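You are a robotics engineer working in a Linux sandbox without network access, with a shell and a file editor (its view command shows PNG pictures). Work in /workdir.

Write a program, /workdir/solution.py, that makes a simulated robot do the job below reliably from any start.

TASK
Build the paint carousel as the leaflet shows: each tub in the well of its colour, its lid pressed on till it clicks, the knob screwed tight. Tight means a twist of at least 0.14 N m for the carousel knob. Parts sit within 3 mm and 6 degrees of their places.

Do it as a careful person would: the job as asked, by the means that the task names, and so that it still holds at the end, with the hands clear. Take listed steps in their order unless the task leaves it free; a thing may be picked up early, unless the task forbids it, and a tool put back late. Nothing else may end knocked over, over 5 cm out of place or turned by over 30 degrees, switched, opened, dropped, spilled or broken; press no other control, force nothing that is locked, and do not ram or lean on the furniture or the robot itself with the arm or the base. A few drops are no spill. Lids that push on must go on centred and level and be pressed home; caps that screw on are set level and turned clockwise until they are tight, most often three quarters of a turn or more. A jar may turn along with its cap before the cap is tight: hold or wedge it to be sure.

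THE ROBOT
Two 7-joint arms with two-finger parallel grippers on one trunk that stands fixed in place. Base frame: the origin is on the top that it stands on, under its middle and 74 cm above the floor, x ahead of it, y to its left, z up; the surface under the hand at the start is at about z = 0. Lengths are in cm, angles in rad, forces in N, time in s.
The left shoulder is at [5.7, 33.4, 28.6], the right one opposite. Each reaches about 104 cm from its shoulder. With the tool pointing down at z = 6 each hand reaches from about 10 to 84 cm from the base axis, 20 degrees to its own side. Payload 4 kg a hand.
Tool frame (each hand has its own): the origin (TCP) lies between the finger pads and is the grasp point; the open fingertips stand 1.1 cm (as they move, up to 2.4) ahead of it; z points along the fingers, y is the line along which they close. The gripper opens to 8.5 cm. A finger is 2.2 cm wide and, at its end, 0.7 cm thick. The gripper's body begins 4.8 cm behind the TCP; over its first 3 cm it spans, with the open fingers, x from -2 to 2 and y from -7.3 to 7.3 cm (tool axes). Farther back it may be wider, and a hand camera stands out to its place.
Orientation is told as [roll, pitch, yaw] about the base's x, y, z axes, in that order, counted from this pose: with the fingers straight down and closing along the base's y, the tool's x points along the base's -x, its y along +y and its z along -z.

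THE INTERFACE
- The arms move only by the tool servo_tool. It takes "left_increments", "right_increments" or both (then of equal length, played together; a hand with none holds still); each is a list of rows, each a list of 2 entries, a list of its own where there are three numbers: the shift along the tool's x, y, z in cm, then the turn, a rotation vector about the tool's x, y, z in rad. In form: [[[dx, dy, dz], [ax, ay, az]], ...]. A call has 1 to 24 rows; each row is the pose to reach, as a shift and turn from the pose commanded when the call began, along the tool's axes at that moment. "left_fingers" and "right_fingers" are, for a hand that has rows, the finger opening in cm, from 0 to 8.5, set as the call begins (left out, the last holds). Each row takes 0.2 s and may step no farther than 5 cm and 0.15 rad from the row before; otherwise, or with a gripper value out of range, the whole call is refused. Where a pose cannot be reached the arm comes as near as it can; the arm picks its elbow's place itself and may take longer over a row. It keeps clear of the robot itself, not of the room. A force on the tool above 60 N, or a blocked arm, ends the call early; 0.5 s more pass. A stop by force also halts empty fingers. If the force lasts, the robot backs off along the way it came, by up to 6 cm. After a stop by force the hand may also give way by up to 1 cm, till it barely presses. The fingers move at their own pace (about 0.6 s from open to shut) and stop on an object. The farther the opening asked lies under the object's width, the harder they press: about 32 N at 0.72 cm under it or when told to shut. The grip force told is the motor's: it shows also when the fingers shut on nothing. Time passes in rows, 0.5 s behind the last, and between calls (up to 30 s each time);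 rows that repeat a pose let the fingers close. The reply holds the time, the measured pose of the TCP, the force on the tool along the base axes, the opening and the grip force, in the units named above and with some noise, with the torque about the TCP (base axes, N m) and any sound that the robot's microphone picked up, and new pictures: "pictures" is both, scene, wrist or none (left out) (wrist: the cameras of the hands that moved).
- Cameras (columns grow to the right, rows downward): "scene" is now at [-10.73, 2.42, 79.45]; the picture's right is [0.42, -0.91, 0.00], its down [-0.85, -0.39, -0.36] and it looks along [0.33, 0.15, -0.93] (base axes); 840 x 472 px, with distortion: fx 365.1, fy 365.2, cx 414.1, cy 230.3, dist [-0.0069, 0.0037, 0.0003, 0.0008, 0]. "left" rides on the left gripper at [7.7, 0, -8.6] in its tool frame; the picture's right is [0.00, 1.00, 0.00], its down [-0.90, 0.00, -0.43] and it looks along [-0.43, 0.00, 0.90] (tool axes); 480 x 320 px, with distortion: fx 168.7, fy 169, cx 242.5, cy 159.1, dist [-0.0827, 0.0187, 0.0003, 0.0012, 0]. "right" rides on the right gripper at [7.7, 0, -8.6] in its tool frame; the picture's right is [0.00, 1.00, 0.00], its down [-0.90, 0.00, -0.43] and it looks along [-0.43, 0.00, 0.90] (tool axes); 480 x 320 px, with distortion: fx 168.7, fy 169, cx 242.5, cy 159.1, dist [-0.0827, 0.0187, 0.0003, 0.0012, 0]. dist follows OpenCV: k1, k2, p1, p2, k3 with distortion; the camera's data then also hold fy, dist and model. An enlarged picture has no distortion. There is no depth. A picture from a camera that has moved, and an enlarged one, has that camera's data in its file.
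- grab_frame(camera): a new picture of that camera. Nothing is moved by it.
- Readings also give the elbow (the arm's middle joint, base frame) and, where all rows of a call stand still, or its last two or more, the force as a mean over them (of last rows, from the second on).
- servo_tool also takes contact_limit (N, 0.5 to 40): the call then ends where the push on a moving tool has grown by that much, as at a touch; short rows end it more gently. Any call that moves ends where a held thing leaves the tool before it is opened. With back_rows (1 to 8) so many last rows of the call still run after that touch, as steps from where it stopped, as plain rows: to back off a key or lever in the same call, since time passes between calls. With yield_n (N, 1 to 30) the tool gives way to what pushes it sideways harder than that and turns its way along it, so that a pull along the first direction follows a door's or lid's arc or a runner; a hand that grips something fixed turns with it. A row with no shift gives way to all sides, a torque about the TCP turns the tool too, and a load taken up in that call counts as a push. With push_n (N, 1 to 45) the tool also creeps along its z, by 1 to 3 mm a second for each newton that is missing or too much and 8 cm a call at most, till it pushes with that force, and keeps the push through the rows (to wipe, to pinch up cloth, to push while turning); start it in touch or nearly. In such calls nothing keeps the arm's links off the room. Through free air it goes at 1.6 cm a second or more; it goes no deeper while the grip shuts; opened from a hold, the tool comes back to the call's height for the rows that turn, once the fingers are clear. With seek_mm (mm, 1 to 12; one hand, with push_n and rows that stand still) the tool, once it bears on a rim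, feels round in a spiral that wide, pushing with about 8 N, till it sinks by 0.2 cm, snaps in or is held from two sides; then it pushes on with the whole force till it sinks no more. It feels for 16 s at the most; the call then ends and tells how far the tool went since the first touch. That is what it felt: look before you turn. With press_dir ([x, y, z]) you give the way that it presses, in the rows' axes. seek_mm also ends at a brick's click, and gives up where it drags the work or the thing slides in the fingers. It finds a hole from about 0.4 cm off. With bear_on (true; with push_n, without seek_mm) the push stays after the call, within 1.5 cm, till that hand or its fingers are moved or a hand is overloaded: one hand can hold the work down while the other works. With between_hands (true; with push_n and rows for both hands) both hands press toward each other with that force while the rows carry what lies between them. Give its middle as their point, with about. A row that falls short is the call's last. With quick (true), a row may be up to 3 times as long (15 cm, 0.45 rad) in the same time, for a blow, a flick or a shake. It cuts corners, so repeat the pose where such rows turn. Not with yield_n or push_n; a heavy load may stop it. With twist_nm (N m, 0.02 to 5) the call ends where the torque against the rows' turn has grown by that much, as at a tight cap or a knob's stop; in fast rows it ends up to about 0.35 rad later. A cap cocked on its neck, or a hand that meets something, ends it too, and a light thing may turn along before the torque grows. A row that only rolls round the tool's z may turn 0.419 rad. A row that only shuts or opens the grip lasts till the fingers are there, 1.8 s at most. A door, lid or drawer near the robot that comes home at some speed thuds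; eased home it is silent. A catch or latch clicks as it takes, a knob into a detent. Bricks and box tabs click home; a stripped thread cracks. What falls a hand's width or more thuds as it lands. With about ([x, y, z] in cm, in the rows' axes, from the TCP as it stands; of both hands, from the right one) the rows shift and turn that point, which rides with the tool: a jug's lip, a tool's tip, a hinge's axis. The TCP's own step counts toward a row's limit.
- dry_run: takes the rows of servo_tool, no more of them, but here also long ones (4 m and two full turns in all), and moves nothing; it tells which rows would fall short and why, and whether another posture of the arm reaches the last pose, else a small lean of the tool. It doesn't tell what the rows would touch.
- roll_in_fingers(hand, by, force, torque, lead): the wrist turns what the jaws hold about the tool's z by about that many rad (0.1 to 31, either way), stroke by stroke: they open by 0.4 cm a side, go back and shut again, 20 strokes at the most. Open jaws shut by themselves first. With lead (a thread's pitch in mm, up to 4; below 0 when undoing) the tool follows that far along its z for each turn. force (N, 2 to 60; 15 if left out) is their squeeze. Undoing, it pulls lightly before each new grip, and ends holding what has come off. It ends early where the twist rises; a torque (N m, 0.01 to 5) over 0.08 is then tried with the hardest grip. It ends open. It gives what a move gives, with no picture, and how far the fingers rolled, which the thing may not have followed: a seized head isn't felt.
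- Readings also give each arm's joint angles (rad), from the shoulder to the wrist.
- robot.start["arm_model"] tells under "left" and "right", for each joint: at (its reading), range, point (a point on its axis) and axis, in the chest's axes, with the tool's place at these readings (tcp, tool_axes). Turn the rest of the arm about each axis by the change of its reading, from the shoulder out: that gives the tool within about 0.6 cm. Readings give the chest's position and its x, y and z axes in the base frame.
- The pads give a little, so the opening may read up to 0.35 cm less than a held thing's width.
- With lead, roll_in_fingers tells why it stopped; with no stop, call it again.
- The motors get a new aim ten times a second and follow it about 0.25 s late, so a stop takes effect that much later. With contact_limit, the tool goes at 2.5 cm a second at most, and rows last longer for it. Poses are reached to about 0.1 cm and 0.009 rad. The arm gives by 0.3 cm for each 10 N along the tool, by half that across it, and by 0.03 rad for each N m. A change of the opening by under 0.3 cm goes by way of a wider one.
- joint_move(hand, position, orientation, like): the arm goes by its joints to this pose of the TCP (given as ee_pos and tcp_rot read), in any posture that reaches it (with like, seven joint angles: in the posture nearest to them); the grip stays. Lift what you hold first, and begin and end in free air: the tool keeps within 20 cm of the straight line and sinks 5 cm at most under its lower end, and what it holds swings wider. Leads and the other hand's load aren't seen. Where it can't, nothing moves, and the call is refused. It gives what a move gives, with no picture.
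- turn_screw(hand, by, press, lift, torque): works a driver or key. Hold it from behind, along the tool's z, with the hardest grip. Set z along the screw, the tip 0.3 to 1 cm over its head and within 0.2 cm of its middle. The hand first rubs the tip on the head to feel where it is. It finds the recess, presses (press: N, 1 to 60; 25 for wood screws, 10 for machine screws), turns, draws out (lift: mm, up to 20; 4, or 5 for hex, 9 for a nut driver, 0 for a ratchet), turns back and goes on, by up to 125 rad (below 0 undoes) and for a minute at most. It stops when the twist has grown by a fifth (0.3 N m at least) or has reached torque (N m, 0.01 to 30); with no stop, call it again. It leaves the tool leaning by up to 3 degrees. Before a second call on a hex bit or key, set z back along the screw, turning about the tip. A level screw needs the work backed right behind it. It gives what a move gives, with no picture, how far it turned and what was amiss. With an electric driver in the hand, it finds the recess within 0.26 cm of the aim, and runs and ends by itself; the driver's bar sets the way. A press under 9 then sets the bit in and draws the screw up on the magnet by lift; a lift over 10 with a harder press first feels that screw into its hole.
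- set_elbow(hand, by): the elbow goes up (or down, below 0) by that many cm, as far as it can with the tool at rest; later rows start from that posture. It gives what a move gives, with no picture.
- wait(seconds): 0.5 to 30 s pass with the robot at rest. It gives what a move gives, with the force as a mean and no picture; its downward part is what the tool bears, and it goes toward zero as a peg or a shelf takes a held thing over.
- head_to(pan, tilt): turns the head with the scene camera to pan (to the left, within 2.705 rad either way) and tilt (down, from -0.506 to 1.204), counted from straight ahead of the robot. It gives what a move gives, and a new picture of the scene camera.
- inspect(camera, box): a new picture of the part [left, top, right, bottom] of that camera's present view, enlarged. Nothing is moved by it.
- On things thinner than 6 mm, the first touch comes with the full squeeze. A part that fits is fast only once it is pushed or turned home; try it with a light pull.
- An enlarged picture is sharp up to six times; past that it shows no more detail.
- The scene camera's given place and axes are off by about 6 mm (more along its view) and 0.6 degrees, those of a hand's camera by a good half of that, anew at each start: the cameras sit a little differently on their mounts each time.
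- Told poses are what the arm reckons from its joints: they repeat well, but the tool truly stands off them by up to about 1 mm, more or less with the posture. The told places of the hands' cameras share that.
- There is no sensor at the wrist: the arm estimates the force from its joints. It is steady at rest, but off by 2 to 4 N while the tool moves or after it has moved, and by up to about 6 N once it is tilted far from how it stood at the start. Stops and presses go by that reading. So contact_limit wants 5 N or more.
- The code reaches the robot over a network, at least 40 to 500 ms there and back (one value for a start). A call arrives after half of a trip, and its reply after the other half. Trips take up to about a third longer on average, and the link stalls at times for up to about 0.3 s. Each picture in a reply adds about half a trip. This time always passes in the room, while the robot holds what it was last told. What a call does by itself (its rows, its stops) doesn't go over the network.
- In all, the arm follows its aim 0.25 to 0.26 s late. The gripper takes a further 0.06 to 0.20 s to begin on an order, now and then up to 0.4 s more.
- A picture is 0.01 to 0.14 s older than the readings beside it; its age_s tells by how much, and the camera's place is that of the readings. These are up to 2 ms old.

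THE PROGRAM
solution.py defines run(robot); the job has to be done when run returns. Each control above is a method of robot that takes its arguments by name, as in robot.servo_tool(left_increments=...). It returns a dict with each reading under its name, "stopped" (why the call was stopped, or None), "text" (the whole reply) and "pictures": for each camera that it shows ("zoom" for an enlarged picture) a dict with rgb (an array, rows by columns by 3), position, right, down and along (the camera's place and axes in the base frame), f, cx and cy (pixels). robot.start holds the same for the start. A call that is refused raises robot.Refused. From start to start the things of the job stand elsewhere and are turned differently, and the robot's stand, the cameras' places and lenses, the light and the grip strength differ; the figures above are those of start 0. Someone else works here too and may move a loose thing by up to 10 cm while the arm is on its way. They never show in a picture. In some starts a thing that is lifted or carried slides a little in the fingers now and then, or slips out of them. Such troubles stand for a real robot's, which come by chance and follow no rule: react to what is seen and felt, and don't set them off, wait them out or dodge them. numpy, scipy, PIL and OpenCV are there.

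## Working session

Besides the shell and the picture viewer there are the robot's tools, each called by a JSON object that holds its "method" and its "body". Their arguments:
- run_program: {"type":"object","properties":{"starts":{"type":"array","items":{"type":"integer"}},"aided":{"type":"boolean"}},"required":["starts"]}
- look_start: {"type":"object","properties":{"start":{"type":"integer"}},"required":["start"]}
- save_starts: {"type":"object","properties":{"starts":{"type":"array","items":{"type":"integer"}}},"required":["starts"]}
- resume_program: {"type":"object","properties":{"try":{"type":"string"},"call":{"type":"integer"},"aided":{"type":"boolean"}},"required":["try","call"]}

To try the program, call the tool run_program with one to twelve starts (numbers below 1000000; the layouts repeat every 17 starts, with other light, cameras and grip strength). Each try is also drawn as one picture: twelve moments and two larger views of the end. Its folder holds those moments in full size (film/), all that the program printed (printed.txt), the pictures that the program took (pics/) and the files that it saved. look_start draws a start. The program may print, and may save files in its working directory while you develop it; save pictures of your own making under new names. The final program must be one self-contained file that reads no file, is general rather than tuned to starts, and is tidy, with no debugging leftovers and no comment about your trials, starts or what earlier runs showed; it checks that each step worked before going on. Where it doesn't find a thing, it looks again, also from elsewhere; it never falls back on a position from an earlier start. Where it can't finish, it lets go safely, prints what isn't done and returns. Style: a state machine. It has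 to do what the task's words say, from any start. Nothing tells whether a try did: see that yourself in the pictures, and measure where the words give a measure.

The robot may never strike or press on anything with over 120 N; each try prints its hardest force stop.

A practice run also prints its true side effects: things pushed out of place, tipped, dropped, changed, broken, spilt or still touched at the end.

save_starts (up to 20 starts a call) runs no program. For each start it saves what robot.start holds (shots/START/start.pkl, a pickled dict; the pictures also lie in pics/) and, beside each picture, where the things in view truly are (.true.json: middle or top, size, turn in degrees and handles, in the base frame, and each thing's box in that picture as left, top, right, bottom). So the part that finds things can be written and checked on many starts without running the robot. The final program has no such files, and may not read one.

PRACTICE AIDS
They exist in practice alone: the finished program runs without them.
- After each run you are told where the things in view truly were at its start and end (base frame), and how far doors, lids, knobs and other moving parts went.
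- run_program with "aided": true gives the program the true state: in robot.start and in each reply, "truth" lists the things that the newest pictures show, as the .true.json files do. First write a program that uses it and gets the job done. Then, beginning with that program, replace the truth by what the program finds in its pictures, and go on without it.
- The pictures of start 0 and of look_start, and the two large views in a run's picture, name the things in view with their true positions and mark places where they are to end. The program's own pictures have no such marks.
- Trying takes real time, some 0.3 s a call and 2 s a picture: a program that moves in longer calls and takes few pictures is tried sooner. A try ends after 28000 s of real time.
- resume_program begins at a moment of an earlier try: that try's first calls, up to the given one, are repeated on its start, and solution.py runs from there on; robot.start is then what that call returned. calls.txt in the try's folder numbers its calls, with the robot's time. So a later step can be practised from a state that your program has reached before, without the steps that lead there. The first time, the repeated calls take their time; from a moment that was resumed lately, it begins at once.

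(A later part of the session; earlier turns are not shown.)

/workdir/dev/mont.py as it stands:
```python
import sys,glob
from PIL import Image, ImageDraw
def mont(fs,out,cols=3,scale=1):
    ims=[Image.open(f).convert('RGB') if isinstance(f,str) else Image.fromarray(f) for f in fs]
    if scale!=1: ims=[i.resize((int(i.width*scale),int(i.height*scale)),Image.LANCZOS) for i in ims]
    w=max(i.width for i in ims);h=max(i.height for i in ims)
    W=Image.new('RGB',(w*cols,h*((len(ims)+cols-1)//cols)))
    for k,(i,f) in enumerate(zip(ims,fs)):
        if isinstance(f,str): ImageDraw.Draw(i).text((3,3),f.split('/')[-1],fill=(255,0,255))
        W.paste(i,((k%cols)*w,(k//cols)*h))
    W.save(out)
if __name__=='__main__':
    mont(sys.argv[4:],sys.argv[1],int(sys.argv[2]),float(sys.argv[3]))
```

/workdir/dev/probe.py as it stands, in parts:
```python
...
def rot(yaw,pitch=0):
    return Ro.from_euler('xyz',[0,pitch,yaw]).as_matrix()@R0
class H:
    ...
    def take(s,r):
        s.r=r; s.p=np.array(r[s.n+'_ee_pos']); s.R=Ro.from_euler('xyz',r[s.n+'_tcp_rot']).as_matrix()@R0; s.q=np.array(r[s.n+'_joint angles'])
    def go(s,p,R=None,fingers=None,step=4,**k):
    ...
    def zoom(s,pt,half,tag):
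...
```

View /workdir/pics/a.png

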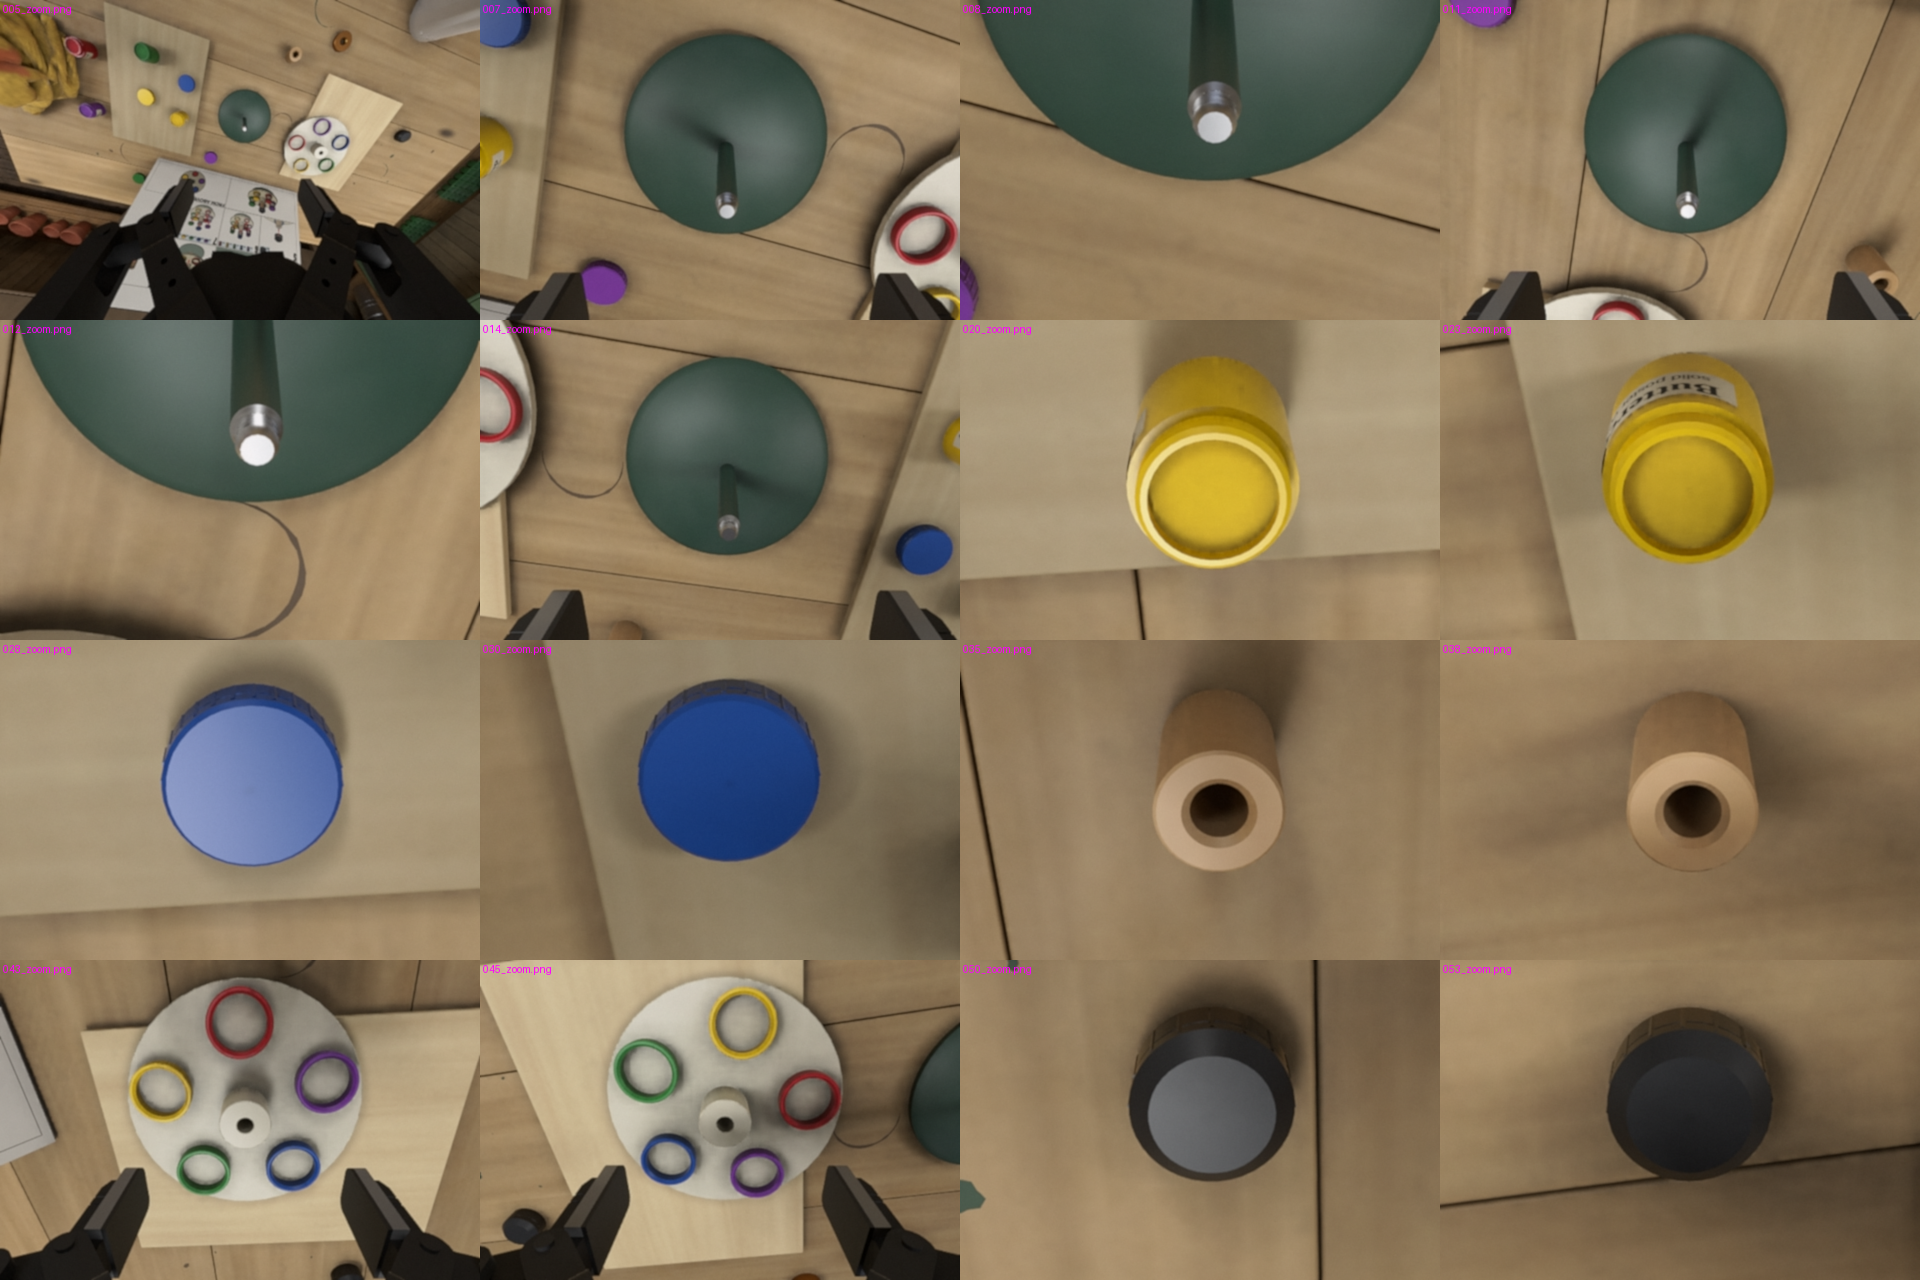

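```bash
cd /workdir; cat >> dev/probe.py <<'E'
def tip(w): return 2.4-5.7*(1-np.sqrt(1-((w/2-.5)/5.7)**2))
def hold(h,fingers,n=3,**k):
    r=h.robot.servo_tool(**{h.n+'_increments':[[[0,0,0],[0,0,0]]]*n,h.n+'_fingers':fingers},**k); h.take(r)
    print('hold',fingers,brief(r,h.n)); return r
def brief(r,n):
    o='right' if n=='left' else 'left'
    return ' | '.join(l for l in r['text'].split('\n') if not l.startswith((o,'chest','head',n+'_joint',n+'_elbow')))
def pick(h,c,ztip,w,yaw,tag):
    h.go([h.cp[0],h.cp[1],22]); h.go([c[0],c[1],22],rot(yaw),fingers=w+2)
    h.go([c[0],c[1],c[2]+9]); h.zoom(c,3,tag+'_far')
    h.go([c[0],c[1],c[2]+5.5]); h.zoom(c,3,tag+'_near')
    h.go([c[0],c[1],ztip+tip(w)],step=.5,contact_limit=8)
    hold(h,w-.8)
    h.go([c[0],c[1],20]); h.zoom([c[0],c[1],20-1.5],3,tag+'_held')
E
cat dev/probe.py > solution.py; cat >> solution.py <<'E'
def run(robot):
    T={t['name']:np.array(t['centre']) for t in robot.start['truth']}
    L=H(robot,'left'); R=H(robot,'right')
    F=T['carousel foot']
    L.go([35,45,35],rot(2.0))
    R.go([30,-5,25],rot(1.8))
    for w in (0,2.4,3.5,5.5,8.5):
        R.go([20,-3,4],rot(2.2),fingers=w)
        r=R.go([20,-3,0.5],step=.15,contact_limit=5)
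        print(brief(r,'right')); print(brief(robot.wait(seconds=.5),'right'))
    pick(R,T['bearing ring'],.15,3.4,2.2,'ring')
    R.go([F[0],F[1],17]); R.zoom([F[0],F[1],11],3,'ring_over'); R.zoom([F[0],F[1],5],9,'ring_over_w')
    R.go([F[0],F[1],14]); r=R.go([F[0],F[1],6.0],step=.4,contact_limit=6); print(brief(r,'right'))
    R.zoom([F[0],F[1],4],4,'ring_down')
    R.go(R.p+[0,0,.2])
    hold(R,5); R.go([F[0],F[1],16]); r=R.zoom([F[0],F[1],2],3,'ring_done'); print([t for t in r['truth'] if 'ring' in t['name'] or 'foot' in t['name']])
    R.go([F[0],F[1],22]); R.go([35,-35,30],rot(1.5))
    pick(L,T['carousel turntable'],4.5-1.8,3.0,1.8,'tt')
    L.go([F[0],F[1],18]); L.zoom([F[0],F[1],15],9,'tt_over')
    L.go([F[0],F[1],15.6]); r=L.go([F[0],F[1],6.0],step=.4,contact_limit=8); print(brief(r,'left'))
    L.zoom([F[0],F[1],6],4,'tt_down')
    hold(L,5); L.go([F[0],F[1],16]); r=L.zoom([F[0],F[1],4],9,'tt_done'); print([t for t in r['truth'] if 'carousel' in t['name']])
    pick(L,T['carrying grip'],3.6-1.8,2.4,1.5,'grip')
    L.go([F[0],F[1],18]); L.zoom([F[0],F[1],11],3,'grip_over'); L.zoom([F[0],F[1],5],9,'grip_over_w')
    L.go([F[0],F[1],15.6]); r=L.go([F[0],F[1],9.0],step=.4,contact_limit=8); print(brief(r,'left'))
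    hold(L,5); L.go([F[0],F[1],16]); r=L.zoom([F[0],F[1],10],3,'grip_done'); print([t for t in r['truth'] if 'car' in t['name']])
    pick(L,T['carousel knob'],.25,3.2,2.2,'knob')
    L.go([F[0],F[1],18],rot(4.5)); L.zoom([F[0],F[1],10],3,'knob_over')
    L.go([F[0],F[1],14.2]); r=L.go([F[0],F[1],11.0],step=.2,contact_limit=6); print(brief(r,'left'))
    r=L.zoom([F[0],F[1],11],3,'knob_down'); print([t for t in r['truth'] if 'knob' in t['name']])
E
```

```text
(no output)
```

{"method": "run_program", "body": {"starts": [3], "aided": true}}

```text
start 3: the program crashed; ended at 81 s after 51 calls; force stops 0; side effects: none; picture: runs/004_start3/film.png
truly, at the start (base frame, cm): carousel foot middle [35.8, 3.7, 5.5], turned 145.0 degrees; bearing ring middle [15.4, 18.1, 0.6], turned 111.0 degrees; carousel turntable middle [37.6, 23.9, 2.7], turned -1.0 degrees; red paint tub middle [31.9, -31.4, 1.9], turned 96.0 degrees; yellow paint tub middle [39.9, -10.9, 2.8], turned 120.0 degrees; green paint tub middle [29.0, -18.5, 2.8], turned -17.0 degrees; blue paint tub middle [15.8, -25.3, 1.9], turned 46.0 degrees; purple paint tub middle [44.1, -30.8, 1.9], turned 128.0 degrees; carrying grip middle [20.8, 9.4, 1.8], turned -36.0 degrees; red tub lid middle [10.0, -13.8, 0.6], turned -157.0 degrees; yellow tub lid middle [37.6, -19.1, 1.5], turned 9.0 degrees; green tub lid middle [61.7, -21.0, 0.6], turned -130.0 degrees; blue tub lid middle [32.2, -10.7, 1.5], turned -56.0 degrees; purple tub lid middle [48.8, -2.1, 0.6], turned 121.0 degrees; carousel knob middle [28.2, 44.0, 0.9], turned 64.0 degrees; yellow painting shirt middle [38.9, -43.0, 3.3], its own corners (two of the hem, then the upper outer ends) [[30.5, -43.9, 0.2], [37.5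, -42.6, 0.1], [43.4, -52.7, 0.1], [32.9, -35.6, 0.1]], the middle of its top edge [47.6, -45.6, 0.2], 21% lying open
truly, at the end (base frame, cm): carousel foot middle [35.8, 3.7, 5.5], turned 145.0 degrees; bearing ring middle [35.8, 3.6, 2.4], turned 113.0 degrees; carousel turntable middle [38.1, 24.0, 2.7], turned -2.0 degrees; red paint tub middle [31.9, -31.4, 1.9], turned 96.0 degrees; yellow paint tub middle [39.9, -10.9, 2.8], turned 120.0 degrees; green paint tub middle [29.0, -18.5, 2.8], turned -17.0 degrees; blue paint tub middle [15.8, -25.3, 1.9], turned 46.0 degrees; purple paint tub middle [44.1, -30.8, 1.9], turned 128.0 degrees; carrying grip middle [20.8, 9.4, 1.8], turned -36.0 degrees; red tub lid middle [10.0, -13.8, 0.6], turned -157.0 degrees; yellow tub lid middle [37.6, -19.1, 1.5], turned 9.0 degrees; green tub lid middle [61.7, -21.0, 0.6], turned -130.0 degrees; blue tub lid middle [32.2, -10.7, 1.5], turned -56.0 degrees; purple tub lid middle [48.8, -2.1, 0.6], turned 121.0 degrees; carousel knob middle [28.2, 44.0, 0.9], turned 64.0 degrees; carousel part board middle [34.9, 28.2, 0.5], turned -91.0 degrees
  0.644  2.047 -0.098  0.993  1.662] t 69.9 None [0.6, 0.5, 2.1] 8.53
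go left [37.6 23.9 22. ] err [ 0.06 -0.1   0.04] [-0.002 -0.003  0.   ] q [ 0.562  0.154  0.328  2.002 -0.061  0.991  1.138] t 71.9 None [-0.8, 0.9, 1.1] 5.04
go left [37.6 23.9 11.7] err [0.06 0.01 0.04] [-0.     0.    -0.001] q [ 0.536  0.354  0.332  2.171 -0.192  0.642  1.272] t 73.2 None [-0.7, 1.7, 1.4] 5.04
tt_far [202, 126, 283, 180] 5.88 times; it has an f, cx and cy of its own (320, 480, 3) 0.5311222076416016
go left [37.6 23.9  8.2] err [ 0.07 -0.03  0.1 ] [-0.001 -0.002  0.001] q [ 0.494  0.438  0.284  2.21  -0.244  0.52   1.318] t 74.3 None [-0.6, 2.2, 1.6] 5.04
tt_near [196, 137, 290, 199] 5.05 times; it has an f, cx and cy of its own (320, 480, 3) 0.9008667469024658
go left [37.6   23.9    5.012] err [ 0.12  -0.02   0.068] [-0.002 -0.001 -0.001] q [ 0.443  0.524  0.223  2.236 -0.288  0.407  1.358] t 76.6 None [-0.3, 0.3, 0.7] 5.04
hold 2.2 time: 78.3 | left_ee_pos: [37.72, 23.88, 5.11] | left_tcp_rot: [-0.001, 0.004, 1.799] | left_wrist_force: [-1.0, 0.9, 3.2] | left_mean force: [-0.66, 0.74, 0.93] | left_wrist_torque: [-0.29, 0.37, 0.13] | left_opening: 3.19 | left_grasp_force: 27.7 | left joints allow a turn about the tool's z of: [3.142, -5.411]
go left [37.6 23.9 20. ] err [0.07 0.03 0.08] [-0.004 -0.004 -0.001] q [ 0.592  0.183  0.37   2.044 -0.086  0.923  1.168] t 79.8 None [-0.2, 1.8, -0.2] 2.25
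tt_held [182, 153, 304, 234] 3.83 times; it has an f, cx and cy of its own (320, 480, 3) 0.983518123626709
go left [35.8  3.7 18. ] err [ 1.83 20.09  2.12] [-0.003 -0.003 -0.003] q [ 0.585  0.185  0.361  2.04  -0.084  0.927  1.162] t 80.9 stopped in row 1 (left hand): the held thing left the tool; the commanded pose is now the measured one [-0.3, 1.5, 0.0] 2.25
Traceback (most recent call last):
  File "solution.py", line 68, in run
    L.go([F[0],F[1],18]); L.zoom([F[0],F[1],15],9,'tt_over')
                          ~~~~~~^^^^^^^^^^^^^^^^^^^^^^^^^^^^
  File "solution.py", line 32, in zoom
    r=s.robot.inspect(camera=s.n,box=box)
Refused: -4 is not a number from 0 to 320
```

```bash
cd /workdir; head -48 runs/004_start3/printed.txt | cut -c1-420 | sed 's/right_//g; s/left_//g'; python3 dev/mont.py pics/a.png 4 0.9 $(ls runs/004_start3/pics/*zoom.png)
```

```text
go left [35. 45. 35.] err [ 0.06 -0.02  0.04] [-0.004 -0.004  0.002] q [ 0.243 -0.012  0.641  1.731  0.003  1.419  1.539] t 3.8 None [0.0, 0.0, 1.6] 8.53
go right [30. -5. 25.] err [ 0.01 -0.02  0.02] [-0.003 -0.003  0.001] q [ 1.192  0.209  0.401  1.829 -0.086  1.121 -2.101] t 7.8 None [0.2, -0.8, 0.9] 8.53
go right [20. -3.  4.] err [0.02 0.04 0.06] [-0.001 -0.003 -0.003] q [ 1.271  0.553  0.182  2.234 -0.253  0.374 -1.824] t 10.4 None [0.7, -1.0, 0.4] 0.0
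go right [20.  -3.   0.5] err [0.1  0.04 1.89] [-0.001 -0.003 -0.003] q [ 1.246  0.6    0.155  2.241 -0.271  0.318 -1.805] t 13.8 stopped in row 13 (right hand): the force on the tool changed by as much as was asked; the commanded pose now lies on the row's line, as far along as the tool got [0.1, -0.1, 1.7] 0.0
time: 13.8 | ee_pos: [20.1, -2.96, 2.39] | tcp_rot: [-0.002, 0.003, 2.197] | wrist_force: [0.1, -0.1, 1.7] | wrist_torque: [-0.06, 0.06, 0.03] | opening: 0.0 | grasp_force: 24.5 | right joints allow a turn about the tool's z of: [2.094, -6.283] | stopped in row 13 (right hand): the force on the tool changed by as much as was asked; the commanded pose now lies on the row's line, as 
time: 15.0 | ee_pos: [20.0, -2.97, 2.4] | tcp_rot: [-0.002, 0.003, 2.197] | wrist_force: [-0.1, 0.1, 2.4] | mean force: [0.05, 0.12, 2.29] | wrist_torque: [-0.05, 0.06, 0.01] | opening: 0.0 | grasp_force: 24.0
go right [20. -3.  4.] err [ 0.   -0.08  0.02] [ 0.004  0.003 -0.001] q [ 1.251  0.552  0.169  2.241 -0.262  0.365 -1.805] t 16.3 None [1.8, -0.3, 0.4] 2.39
go right [20.  -3.   0.5] err [-0.06 -0.05  1.91] [ 0.004  0.003 -0.001] q [ 1.236  0.597  0.145  2.248 -0.281  0.311 -1.791] t 19.5 stopped in row 13 (right hand): the force on the tool changed by as much as was asked; the commanded pose now lies on the row's line, as far along as the tool got [2.3, 1.4, 2.3] 2.39
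time: 19.5 | ee_pos: [19.94, -3.05, 2.41] | tcp_rot: [0.0, -0.005, 2.199] | wrist_force: [2.3, 1.4, 2.3] | wrist_torque: [-0.27, 0.31, -0.13] | opening: 2.39 | grasp_force: 0.1 | right joints allow a turn about the tool's z of: [2.094, -6.283] | stopped in row 13 (right hand): the force on the tool changed by as much as was asked; the commanded pose now lies on the row's line, as f
time: 20.7 | ee_pos: [19.94, -3.04, 2.41] | tcp_rot: [0.0, -0.005, 2.199] | wrist_force: [2.2, 1.3, 1.9] | mean force: [2.28, 1.29, 1.94] | wrist_torque: [-0.24, 0.33, -0.12] | opening: 2.39 | grasp_force: 0.1
go right [20. -3.  4.] err [0.02 0.06 0.  ] [-0.003  0.001 -0.001] q [ 1.267  0.555  0.183  2.232 -0.262  0.379 -1.81 ] t 21.6 None [1.8, 0.6, -0.8] 3.49
go right [20.  -3.   0.5] err [0.01 0.   1.83] [-0.004  0.001 -0.001] q [ 1.248  0.602  0.157  2.239 -0.281  0.321 -1.792] t 25.0 stopped in row 14 (right hand): the force on the tool changed by as much as was asked; the commanded pose now lies on the row's line, as far along as the tool got [0.0, -0.5, 2.5] 3.49
time: 25.0 | ee_pos: [20.01, -3.0, 2.33] | tcp_rot: [0.003, 0.003, 2.199] | wrist_force: [0.0, -0.5, 2.5] | wrist_torque: [-0.07, -0.01, -0.05] | opening: 3.49 | grasp_force: 0.0 | right joints allow a turn about the tool's z of: [2.094, -6.283] | stopped in row 14 (right hand): the force on the tool changed by as much as was asked; the commanded pose now lies on the row's line, as
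time: 26.2 | ee_pos: [20.02, -2.98, 2.33] | tcp_rot: [0.003, 0.003, 2.199] | wrist_force: [0.3, 0.0, 2.1] | mean force: [0.36, -0.03, 2.28] | wrist_torque: [-0.09, 0.04, -0.05] | opening: 3.49 | grasp_force: 0.2
go right [20. -3.  4.] err [ 0.05  0.   -0.01] [0.004 0.003 0.004] q [ 1.257  0.553  0.175  2.238 -0.269  0.367 -1.792] t 27.6 None [0.0, 1.0, 2.0] 5.48
go right [20.  -3.   0.5] err [-0.02  0.05  1.51] [0.003 0.002 0.006] q [ 1.232  0.609  0.141  2.246 -0.291  0.3   -1.773] t 31.3 stopped in row 15 (right hand): the force on the tool changed by as much as was asked; the commanded pose now lies on the row's line, as far along as the tool got [0.1, -0.3, 0.4] 5.48
time: 31.3 | ee_pos: [19.98, -2.95, 2.01] | tcp_rot: [0.0, -0.004, 2.206] | wrist_force: [0.1, -0.3, 0.4] | wrist_torque: [0.1, 0.02, 0.04] | opening: 5.48 | grasp_force: 0.6 | right joints allow a turn about the tool's z of: [2.094, -6.283] | stopped in row 15 (right hand): the force on the tool changed by as much as was asked; the commanded pose now lies on the row's line, as far
time: 32.5 | ee_pos: [19.99, -2.95, 2.02] | tcp_rot: [0.0, -0.006, 2.204] | wrist_force: [0.2, -0.4, 0.2] | mean force: [0.36, -0.41, 0.24] | wrist_torque: [0.1, 0.05, 0.05] | opening: 5.48 | grasp_force: 0.0
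go right [20. -3.  4.] err [ 0.01 -0.02  0.  ] [-0.004  0.002 -0.004] q [ 1.272  0.555  0.19   2.232 -0.272  0.379 -1.801] t 33.4 None [1.5, 1.5, 0.0] 8.48
go right [20.  -3.   0.5] err [0.06 0.04 0.58] [-0.002 -0.001 -0.004] q [ 1.234  0.637  0.14   2.246 -0.305  0.276 -1.772] t 38.6 stopped in row 23 (right hand): the force on the tool changed by as much as was asked; the commanded pose now lies on the row's line, as far along as the tool got [1.1, 0.4, 2.9] 8.53
time: 38.6 | ee_pos: [20.06, -2.96, 1.08] | tcp_rot: [0.0, 0.002, 2.196] | wrist_force: [1.1, 0.4, 2.9] | wrist_torque: [0.0, -0.03, -0.03] | opening: 8.53 | grasp_force: 0.9 | right joints allow a turn about the tool's z of: [2.094, -6.283] | stopped in row 23 (right hand): the force on the tool changed by as much as was asked; the commanded pose now lies on the row's line, as far
time: 39.8 | ee_pos: [20.06, -2.97, 1.08] | tcp_rot: [0.0, 0.002, 2.196] | wrist_force: [1.1, 0.3, 3.1] | mean force: [1.13, 0.35, 3.03] | wrist_torque: [0.02, -0.02, -0.02] | opening: 8.53 | grasp_force: 0.8
go right [20.06 -2.96 22.  ] err [-0.06 -0.15 -0.01] [0. 0. 0.] q [ 1.429  0.159  0.344  1.998 -0.063  0.993 -2.002] t 41.6 None [0.5, 0.5, 0.0] 8.48
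go right [15.4 18.1 22. ] err [ 0.05 -0.15  0.07] [ 0.003 -0.     0.003] q [ 1.536  0.564  0.255  1.382 -0.145  1.211 -2.208] t 44.3 None [1.7, 0.1, 1.4] 5.4
go right [15.4 18.1  9.6] err [-0.12 -0.07  0.05] [ 0.003 -0.     0.003] q [ 1.524  0.714  0.223  1.552 -0.188  0.895 -2.173] t 46.5 None [0.8, -1.1, 0.7] 5.4
ring_far [200, 126, 281, 180] 5.88 times; it has an f, cx and cy of its own (320, 480, 3) 0.5432038307189941
go right [15.4 18.1  6.1] err [-0.09  0.    0.01] [ 0.003 -0.     0.004] q [ 1.515  0.77   0.211  1.578 -0.202  0.813 -2.161] t 47.7 None [0.6, -0.3, 1.8] 5.4
ring_near [194, 136, 289, 199] 5.00 times; it has an f, cx and cy of its own (320, 480, 3) 0.4482991695404053
go right [15.4   18.1    2.422] err [-0.12  -0.07  -0.022] [0.002 0.001 0.003] q [ 1.508  0.833  0.197  1.595 -0.222  0.733 -2.147] t 50.2 None [1.2, -0.8, 1.1] 5.4
hold 2.5999999999999996 time: 52.4 | ee_pos: [15.29, 18.04, 2.42] | tcp_rot: [0.0, -0.002, 2.203] | wrist_force: [1.6, -0.8, 0.3] | mean force: [1.55, -0.64, 0.62] | wrist_torque: [0.12, 0.2, -0.01] | opening: 3.28 | grasp_force: 28.9 | right joints allow a turn about the tool's z of: [1.222, -6.283]
go right [15.4 18.1 20. ] err [-0.18 -0.09  0.  ] [0.002 0.001 0.003] q [ 1.543  0.585  0.257  1.417 -0.154  1.159 -2.203] t 54.1 None [0.8, -0.3, -0.8] 3.28
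ring_held [178, 153, 301, 234] 3.80 times; it has an f, cx and cy of its own (320, 480, 3) 0.6845521926879883
go right [35.8  3.7 17. ] err [-0.09 -0.01  0.  ] [0.003 0.002 0.004] q [ 1.07   0.524  0.279  1.639 -0.168  1.004 -1.676] t 56.4 None [0.1, -0.4, -0.2] 3.28
ring_over [195, 134, 287, 196] 5.11 times; it has an f, cx and cy of its own (320, 480, 3) 1.0277683734893799
ring_over_w [137, 74, 346, 213] 2.18 times; it has an f, cx and cy of its own (320, 480, 3) 0.7270193099975586
go right [35.8  3.7 14. ] err [-0.06  0.    0.07] [0.002 0.001 0.003] q [ 1.063  0.565  0.269  1.676 -0.182  0.925 -1.663] t 57.8 None [1.0, -0.8, -0.4] 3.28
go right [35.8  3.7  6. ] err [-0.03  0.03  6.38] [0.002 0.001 0.003] q [ 1.059  0.59   0.262  1.695 -0.19   0.88  -1.655] t 59.7 stopped in row 6 (right hand): the force on the tool changed by as much as was asked; the commanded pose now lies on the row's line, as far along as the tool got [0.1, -1.0, 0.6] 3.28
time: 59.7 | ee_pos: [35.77, 3.73, 12.38] | tcp_rot: [0.0, -0.002, 2.203] | wrist_force: [0.1, -1.0, 0.6] | wrist_torque: [0.09, 0.07, -0.06] | opening: 3.28 | grasp_force: 29.5 | right joints allow a turn about the tool's z of: [2.094, -5.76] | stopped in row 6 (right hand): the force on the tool changed by as much as was asked; the commanded pose now lies on the row's line, as fa
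ring_down [187, 119, 296, 191] 4.35 times; it has an f, cx and cy of its own (320, 480, 3) 0.5989515781402588
go right [35.77  3.73 12.58] err [-0.02 -0.01  0.02] [0. 0. 0.] q [ 1.059  0.586  0.264  1.693 -0.19   0.885 -1.656] t 60.8 None [0.3, -1.0, 0.4] 3.28
hold 5 time: 62.5 | ee_pos: [35.75, 3.73, 12.6] | tcp_rot: [0.0, -0.002, 2.203] | wrist_force: [0.4, -0.9, 1.4] | mean force: [0.35, -0.86, 1.19] | wrist_torque: [0.1, 0.1, -0.11] | opening: 5.04 | grasp_force: 0.1 | right joints allow a turn about the tool's z of: [2.094, -5.76]
go right [35.8  3.7 16. ] err [-0.04 -0.06  0.05] [ 0.001 -0.002 -0.   ] q [ 1.068  0.534  0.276  1.655 -0.169  0.974 -1.672] t 63.4 None [0.0, -1.8, -1.3] 5.04
ring_done [201, 112, 282, 166] 5.86 times; it has an f, cx and cy of its own (320, 480, 3) 0.4579474925994873
[{'name': 'carousel foot', 'centre': [35.8, 3.7, 5.5], 'size': [13.0, 13.0, 11.1], 'yaw': 145.0, 'tilt': 0, 'foot_top_z': [0.0, 11.1]}, {'name': 'bearing ring', 'centre': [35.8, 3.6, 2.4], 'size': [3.4, 3.4, 1.1], 'yaw': 113.0, 'tilt': 0, 'foot_top_z': [1.8, 2.9]}]
go right [35.8  3.7 22. ] err [-0.1  -0.08  0.09] [ 0.001 -0.002  0.001] q [ 1.079  0.463  0.288  1.557 -0.141  1.141 -1.696] t 64.9 None [0.1, 0.1, 0.3] 5.04
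go right [ 35. -35.  30.] err [-0.02  0.07  0.08] [-0.002 -0.003  0.001] q [ 0.616 -0.052  0.658  1.922  0.037  1.257 -1.611] t 68.4 None [0.5, 0.9, -0.6] 5.04
go left [35. 45. 22.] err [0.1  0.   0.04] [-0.002 -0.001 -0.002] q [ 0.173  0.131  0.644  2.047 -0.098  0.993  1.662] t 69.9 None [0.6, 0.5, 2.1] 8.53
go left [37.6 23.9 22. ] err [ 0.06 -0.1   0.04] [-0.002 -0.003  0.   ] q [ 0.562  0.154  0.328  2.002 -0.061  0.991  1.138] t 71.9 None [-0.8, 0.9, 1.1] 5.04
```

View /workdir/pics/a.png

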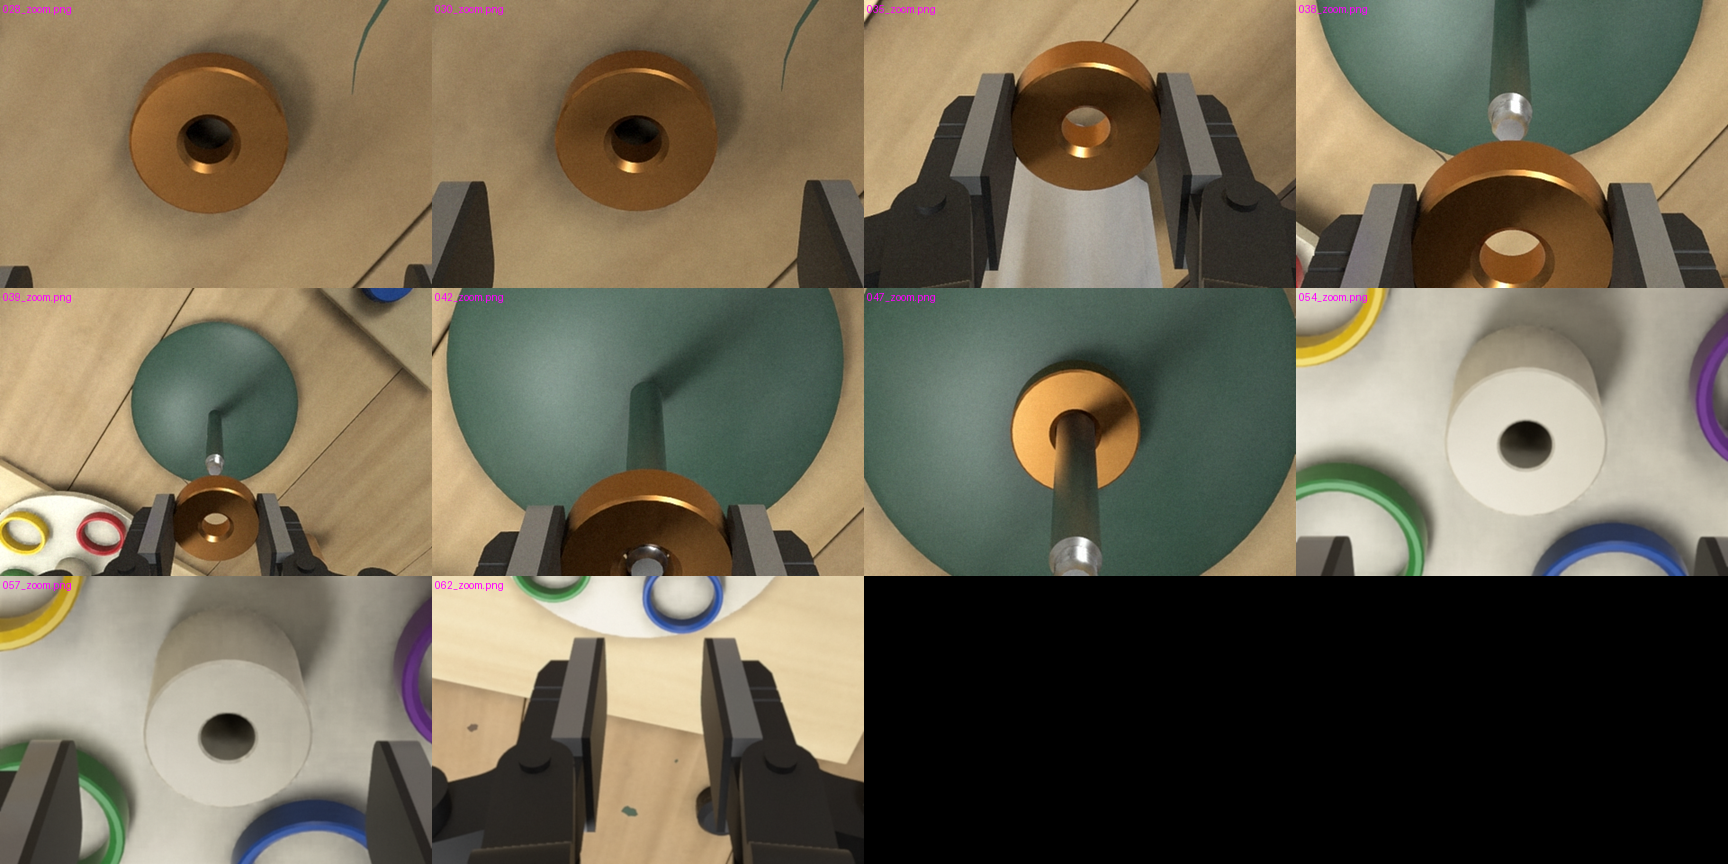

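```bash
cd /workdir; cat >> dev/probe.py <<'E'
def tip(w): return 2.45-5.7*(1-np.sqrt(1-((w/2-.55)/5.7)**2))
def truth(robot,name):
    for cam in ('scene','left','right'):
        for t in robot.grab_frame(camera=cam)['truth']:
            if t['name']==name: print(t); return np.array(t['centre'])
def pick2(h,name,dz,w,yaw,tag):
    for k in range(3):
        c=truth(h.robot,name)
        pick(h,c,c[2]+dz,w,yaw,tag)
        r=hold(h,w-.8)
        if r[h.n+'_opening']>w-.4: return
E
cat dev/probe.py > solution.py; cat >> solution.py <<'E'
def run(robot):
    L=H(robot,'left'); R=H(robot,'right')
    F=np.array([35.8,3.7,0])
    pick2(L,'carousel turntable',0,3.3,1.8,'tt')
    L.go([F[0],F[1],18]); L.zoom([F[0],F[1],15],9,'tt_over')
    L.go([F[0],F[1],15.6]); r=L.go([F[0],F[1],6.5],step=.4,contact_limit=12); print(brief(r,'left'))
    L.zoom([F[0],F[1],6],4,'tt_down')
    hold(L,5); L.go([F[0],F[1],16]); r=L.zoom([F[0],F[1],4],9,'tt_done'); print([t for t in r['truth'] if 'carousel' in t['name']])
    pick2(L,'carrying grip',0,2.4,1.5,'grip')
    L.go([F[0],F[1],18]); L.zoom([F[0],F[1],11],3,'grip_over'); L.zoom([F[0],F[1],5],9,'grip_over_w')
    L.go([F[0],F[1],15.6]); r=L.go([F[0],F[1],9.0],step=.4,contact_limit=12); print(brief(r,'left'))
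    hold(L,5); L.go([F[0],F[1],16]); r=L.zoom([F[0],F[1],10],3,'grip_done'); print([t for t in r['truth'] if 'car' in t['name']])
    pick2(L,'carousel knob',-.65,3.2,2.2,'knob')
    L.go([F[0],F[1],18],rot(4.5)); L.zoom([F[0],F[1],10],3,'knob_over')
    L.go([F[0],F[1],14.2]); r=L.go([F[0],F[1],11.0],step=.2,contact_limit=6); print(brief(r,'left'))
    r=L.zoom([F[0],F[1],11],3,'knob_down'); print([t for t in r['truth'] if 'knob' in t['name']])
E
tail -3 runs/004_start3/calls.txt
```

```text
48 79.8 s servo_tool
49 80.0 s inspect
50 80.9 s servo_tool
```

{"method": "resume_program", "body": {"try": "004_start3", "call": 50, "aided": true}}

```text
start 3: the program ran to its end; ended at 150 s after 57 calls; force stops 0; side effects: pc knob is still touched; picture: runs/005_start3/film.png
truly, at the start (base frame, cm): carousel foot middle [35.8, 3.7, 5.5], turned 145.0 degrees; bearing ring middle [15.4, 18.1, 0.6], turned 111.0 degrees; carousel turntable middle [37.6, 23.9, 2.7], turned -1.0 degrees; red paint tub middle [31.9, -31.4, 1.9], turned 96.0 degrees; yellow paint tub middle [39.9, -10.9, 2.8], turned 120.0 degrees; green paint tub middle [29.0, -18.5, 2.8], turned -17.0 degrees; blue paint tub middle [15.8, -25.3, 1.9], turned 46.0 degrees; purple paint tub middle [44.1, -30.8, 1.9], turned 128.0 degrees; carrying grip middle [20.8, 9.4, 1.8], turned -36.0 degrees; red tub lid middle [10.0, -13.8, 0.6], turned -157.0 degrees; yellow tub lid middle [37.6, -19.1, 1.5], turned 9.0 degrees; green tub lid middle [61.7, -21.0, 0.6], turned -130.0 degrees; blue tub lid middle [32.2, -10.7, 1.5], turned -56.0 degrees; purple tub lid middle [48.8, -2.1, 0.6], turned 121.0 degrees; carousel knob middle [28.2, 44.0, 0.9], turned 64.0 degrees; yellow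 painting shirt middle [38.9, -43.0, 3.3], its own corners (two of the hem, then the upper outer ends) [[30.5, -43.9, 0.2], [37.5, -42.6, 0.1], [43.4, -52.7, 0.1], [32.9, -35.6, 0.1]], the middle of its top edge [47.6, -45.6, 0.2], 21% lying open
truly, at the end (base frame, cm): carousel foot middle [35.8, 3.7, 5.5], turned 145.0 degrees; carousel turntable middle [35.8, 3.7, 4.7], turned -2.0 degrees; red paint tub middle [31.9, -31.4, 1.9], turned 96.0 degrees; yellow paint tub middle [39.9, -10.9, 2.8], turned 120.0 degrees; green paint tub middle [29.0, -18.5, 2.8], turned -17.0 degrees; blue paint tub middle [15.8, -25.3, 1.9], turned 46.0 degrees; purple paint tub middle [44.1, -30.8, 1.9], turned 128.0 degrees; carrying grip middle [35.7, 3.6, 8.3], turned -38.0 degrees; red tub lid middle [10.0, -13.8, 0.6], turned -157.0 degrees; yellow tub lid middle [37.6, -19.1, 1.5], turned 9.0 degrees; green tub lid middle [61.7, -21.0, 0.6], turned -130.0 degrees; blue tub lid middle [32.2, -10.7, 1.5], turned -56.0 degrees; purple tub lid middle [48.8, -2.1, 0.6], turned 121.0 degrees; carousel knob middle [35.8, 3.7, 11.9], turned -169.0 degrees; paint tub board middle [36.5, -17.5, 0.5], turned -90.0 degrees; carousel leaflet middle [62.7, 5.1, 13.3], turned -90.0 degrees
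rr [-0.02   0.05   0.058] [ 0.002  0.001 -0.004] q [-0.291  0.536  0.23   2.506 -0.803  0.161  2.232] t 136.9 None [0.8, 1.0, 2.2] 5.21
hold 2.4000000000000004 time: 138.6 | left_ee_pos: [28.16, 44.05, 2.66] | left_tcp_rot: [0.0, -0.002, 2.198] | left_wrist_force: [0.6, 0.6, 2.3] | left_mean force: [0.7, 0.63, 2.21] | left_wrist_torque: [-0.06, 0.14, 0.1] | left_opening: 3.19 | left_grasp_force: 29.0 | left joints allow a turn about the tool's z of: [2.967, -5.934]
go left [28.2 44.  20. ] err [0.   0.03 0.07] [ 0.002  0.001 -0.002] q [ 0.353 -0.021  0.82   2.258  0.021  0.897  1.4  ] t 140.3 None [0.4, 1.1, 0.6] 3.19
knob_held [181, 152, 303, 234] 3.81 times; it has an f, cx and cy of its own (320, 480, 3) 0.6097719669342041
hold 2.4000000000000004 time: 141.8 | left_ee_pos: [28.22, 44.04, 20.04] | left_tcp_rot: [0.0, -0.002, 2.198] | left_wrist_force: [0.2, 1.2, 1.4] | left_mean force: [0.3, 1.19, 1.31] | left_wrist_torque: [-0.16, -0.02, 0.03] | left_opening: 3.19 | left_grasp_force: 29.1 | left joints allow a turn about the tool's z of: [1.571, -4.363]
go left [35.8  3.7 18. ] err [-0.01 -0.04 -0.02] [ 0.004 -0.001  0.001] q [ 1.141  0.422  0.504  1.812 -0.239  0.97  -1.895] t 146.1 None [-1.2, 1.5, -0.7] 3.19
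knob_over [200, 129, 284, 185] 5.67 times; it has an f, cx and cy of its own (320, 480, 3) 0.6738595962524414
go left [35.8  3.7 14.2] err [0.   0.04 0.04] [-0.    -0.    -0.001] q [ 1.114  0.478  0.476  1.868 -0.281  0.862 -1.855] t 147.4 None [-1.1, 0.1, 0.7] 3.19
go left [35.8  3.7 11. ] err [-0.06 -0.03  2.59] [-0.    -0.    -0.002] q [ 1.11   0.49   0.471  1.874 -0.288  0.843 -1.85 ] t 149.3 stopped in row 6 (left hand): the force on the tool changed by as much as was asked; the commanded pose now lies on the row's line, as far along as the tool got [-1.8, 1.7, 1.7] 3.15
time: 149.3 | left_ee_pos: [35.74, 3.67, 13.59] | left_tcp_rot: [0.0, 0.0, -1.785] | left_wrist_force: [-1.8, 1.7, 1.7] | left_wrist_torque: [-0.47, -0.08, 0.17] | left_opening: 3.15 | left_grasp_force: 29.1 | left joints allow a turn about the tool's z of: [6.283, -2.094] | stopped in row 6 (left hand): the force on the tool changed by as much as was asked; the commanded pose now lies on the row's line, as far along as the tool got
knob_down [186, 147, 299, 223] 4.13 times; it has an f, cx and cy of its own (320, 480, 3) 1.0328378677368164
[{'name': 'carousel knob', 'centre': [35.8, 3.7, 11.9], 'size': [3.2, 3.2, 1.8], 'yaw': -169.0, 'tilt': 0, 'foot_top_z': [11.0, 12.8]}]
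```

```bash
cd /workdir; grep -v "^go.*None" runs/005_start3/printed.txt | grep -v times| cut -c1-330 | sed 's/right_//g; s/left_//g'|head -24; python3 dev/mont.py pics/a.png 4 0.9 $(ls runs/005_start3/pics/*zoom.png | tail -15| sed '5d;6d;11d'); tail -2 runs/005_start3/calls.txt
```

```text
{'name': 'carousel turntable', 'centre': [38.1, 24.0, 2.7], 'size': [16.6, 16.6, 3.6], 'yaw': -2.0, 'tilt': 0, 'foot_top_z': [0.9, 4.5]}
hold 2.5 time: 89.9 | ee_pos: [38.12, 24.13, 5.01] | tcp_rot: [0.002, 0.0, 1.8] | wrist_force: [-0.5, 0.4, 2.8] | mean force: [-0.69, 0.04, 1.06] | wrist_torque: [-0.26, 0.4, 0.13] | opening: 3.19 | grasp_force: 29.4 | left joints allow a turn about the tool's z of: [3.142, -5.411]
hold 2.5 time: 93.0 | ee_pos: [38.05, 24.18, 19.97] | tcp_rot: [0.002, 0.0, 1.8] | wrist_force: [0.5, 0.5, -1.9] | mean force: [0.48, 0.54, -2.16] | wrist_torque: [-0.03, 0.09, 0.13] | opening: 3.19 | grasp_force: 29.9 | left joints allow a turn about the tool's z of: [1.92, -5.585]
go left [35.8  3.7  6.5] err [-0.04  0.09  0.54] [-0.     0.002  0.   ] q [ 0.909  0.592  0.195  1.934 -0.187  0.634  0.747] t 101.8 stopped in row 23 (left hand): the force on the tool changed by as much as was asked; the commanded pose now lies on the row's line, as far along as the tool got [-1.6, 1.8, -0.1] 3.19
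time: 101.8 | ee_pos: [35.76, 3.79, 7.04] | tcp_rot: [0.002, 0.0, 1.8] | wrist_force: [-1.6, 1.8, -0.1] | wrist_torque: [-0.36, 0.03, 0.2] | opening: 3.19 | grasp_force: 29.8 | left joints allow a turn about the tool's z of: [3.491, -4.712] | stopped in row 23 (left hand): the force on the tool chan
hold 5 time: 103.5 | ee_pos: [35.88, 3.79, 7.02] | tcp_rot: [0.002, 0.0, 1.8] | wrist_force: [-1.5, 1.8, 1.3] | mean force: [-1.51, 1.87, 0.91] | wrist_torque: [-0.31, -0.14, 0.13] | opening: 5.04 | grasp_force: 0.0 | left joints allow a turn about the tool's z of: [3.491, -4.712]
[{'name': 'carousel foot', 'centre': [35.8, 3.7, 5.5], 'size': [13.0, 13.0, 11.1], 'yaw': 145.0, 'tilt': 0, 'foot_top_z': [0.0, 11.1]}, {'name': 'carousel turntable', 'centre': [35.8, 3.7, 4.7], 'size': [16.6, 16.6, 3.6], 'yaw': -2.0, 'tilt': 0, 'foot_top_z': [2.9, 6.5]}, {'name': 'carousel knob', 'centre': [28.2, 44.0, 0.9], 's
{'name': 'carrying grip', 'centre': [20.8, 9.4, 1.8], 'size': [2.4, 2.4, 3.6], 'yaw': -36.0, 'tilt': 0, 'foot_top_z': [0.0, 3.6]}
hold 1.5999999999999999 time: 115.0 | ee_pos: [20.88, 9.45, 4.2] | tcp_rot: [-0.003, -0.002, 1.505] | wrist_force: [-1.7, 1.0, 1.6] | mean force: [-1.57, 1.08, 1.8] | wrist_torque: [-0.21, -0.15, 0.06] | opening: 2.39 | grasp_force: 30.1 | left joints allow a turn about the tool's z of: [3.84, 
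hold 1.5999999999999999 time: 118.2 | ee_pos: [20.84, 9.38, 19.95] | tcp_rot: [-0.003, -0.002, 1.505] | wrist_force: [-0.4, 1.5, 0.4] | mean force: [-0.43, 1.62, 0.38] | wrist_torque: [-0.28, 0.12, 0.03] | opening: 2.39 | grasp_force: 29.4 | left joints allow a turn about the tool's z of: [2.44
go left [35.8  3.7  9. ] err [ 0.05 -0.02  5.16] [ 0.002 -0.002  0.002] q [ 0.902  0.459  0.178  1.857 -0.103  0.836  0.963] t 123.2 stopped in row 6 (left hand): the force on the tool changed by as much as was asked; the commanded pose now lies on the row's line, as far along as the tool got [0.3, -0.3, 2.1] 2.39
time: 123.2 | ee_pos: [35.85, 3.68, 14.16] | tcp_rot: [-0.002, -0.002, 1.502] | wrist_force: [0.3, -0.3, 2.1] | wrist_torque: [0.02, 0.02, 0.01] | opening: 2.39 | grasp_force: 29.7 | left joints allow a turn about the tool's z of: [3.316, -5.061] | stopped in row 6 (left hand): the force on the tool
hold 5 time: 124.8 | ee_pos: [35.86, 3.69, 14.16] | tcp_rot: [-0.002, -0.002, 1.502] | wrist_force: [0.3, 0.2, 2.4] | mean force: [0.2, 0.05, 2.34] | wrist_torque: [-0.02, 0.01, 0.0] | opening: 5.0 | grasp_force: 0.0 | left joints allow a turn about the tool's z of: [3.316, -5.061]
[{'name': 'carousel foot', 'centre': [35.8, 3.7, 5.5], 'size': [13.0, 13.0, 11.1], 'yaw': 145.0, 'tilt': 0, 'foot_top_z': [0.0, 11.1]}, {'name': 'carousel turntable', 'centre': [35.8, 3.7, 4.7], 'size': [16.6, 16.6, 3.6], 'yaw': -2.0, 'tilt': 0, 'foot_top_z': [2.9, 6.5]}, {'name': 'carrying grip', 'centre': [35.8, 3.6, 8.3], 'si
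{'name': 'carousel knob', 'centre': [28.2, 44.0, 0.9], 'size': [3.2, 3.2, 1.8], 'yaw': 64.0, 'tilt': 0, 'foot_top_z': [0.0, 1.8]}
hold 2.4000000000000004 time: 138.6 | ee_pos: [28.16, 44.05, 2.66] | tcp_rot: [0.0, -0.002, 2.198] | wrist_force: [0.6, 0.6, 2.3] | mean force: [0.7, 0.63, 2.21] | wrist_torque: [-0.06, 0.14, 0.1] | opening: 3.19 | grasp_force: 29.0 | left joints allow a turn about the tool's z of: [2.967, -5.9
hold 2.4000000000000004 time: 141.8 | ee_pos: [28.22, 44.04, 20.04] | tcp_rot: [0.0, -0.002, 2.198] | wrist_force: [0.2, 1.2, 1.4] | mean force: [0.3, 1.19, 1.31] | wrist_torque: [-0.16, -0.02, 0.03] | opening: 3.19 | grasp_force: 29.1 | left joints allow a turn about the tool's z of: [1.571, -
go left [35.8  3.7 11. ] err [-0.06 -0.03  2.59] [-0.    -0.    -0.002] q [ 1.11   0.49   0.471  1.874 -0.288  0.843 -1.85 ] t 149.3 stopped in row 6 (left hand): the force on the tool changed by as much as was asked; the commanded pose now lies on the row's line, as far along as the tool got [-1.8, 1.7, 1.7] 3.15
time: 149.3 | ee_pos: [35.74, 3.67, 13.59] | tcp_rot: [0.0, 0.0, -1.785] | wrist_force: [-1.8, 1.7, 1.7] | wrist_torque: [-0.47, -0.08, 0.17] | opening: 3.15 | grasp_force: 29.1 | left joints allow a turn about the tool's z of: [6.283, -2.094] | stopped in row 6 (left hand): the force on the tool ch
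[{'name': 'carousel knob', 'centre': [35.8, 3.7, 11.9], 'size': [3.2, 3.2, 1.8], 'yaw': -169.0, 'tilt': 0, 'foot_top_z': [11.0, 12.8]}]
106 149.3 s servo_tool
107 149.5 s inspect
```

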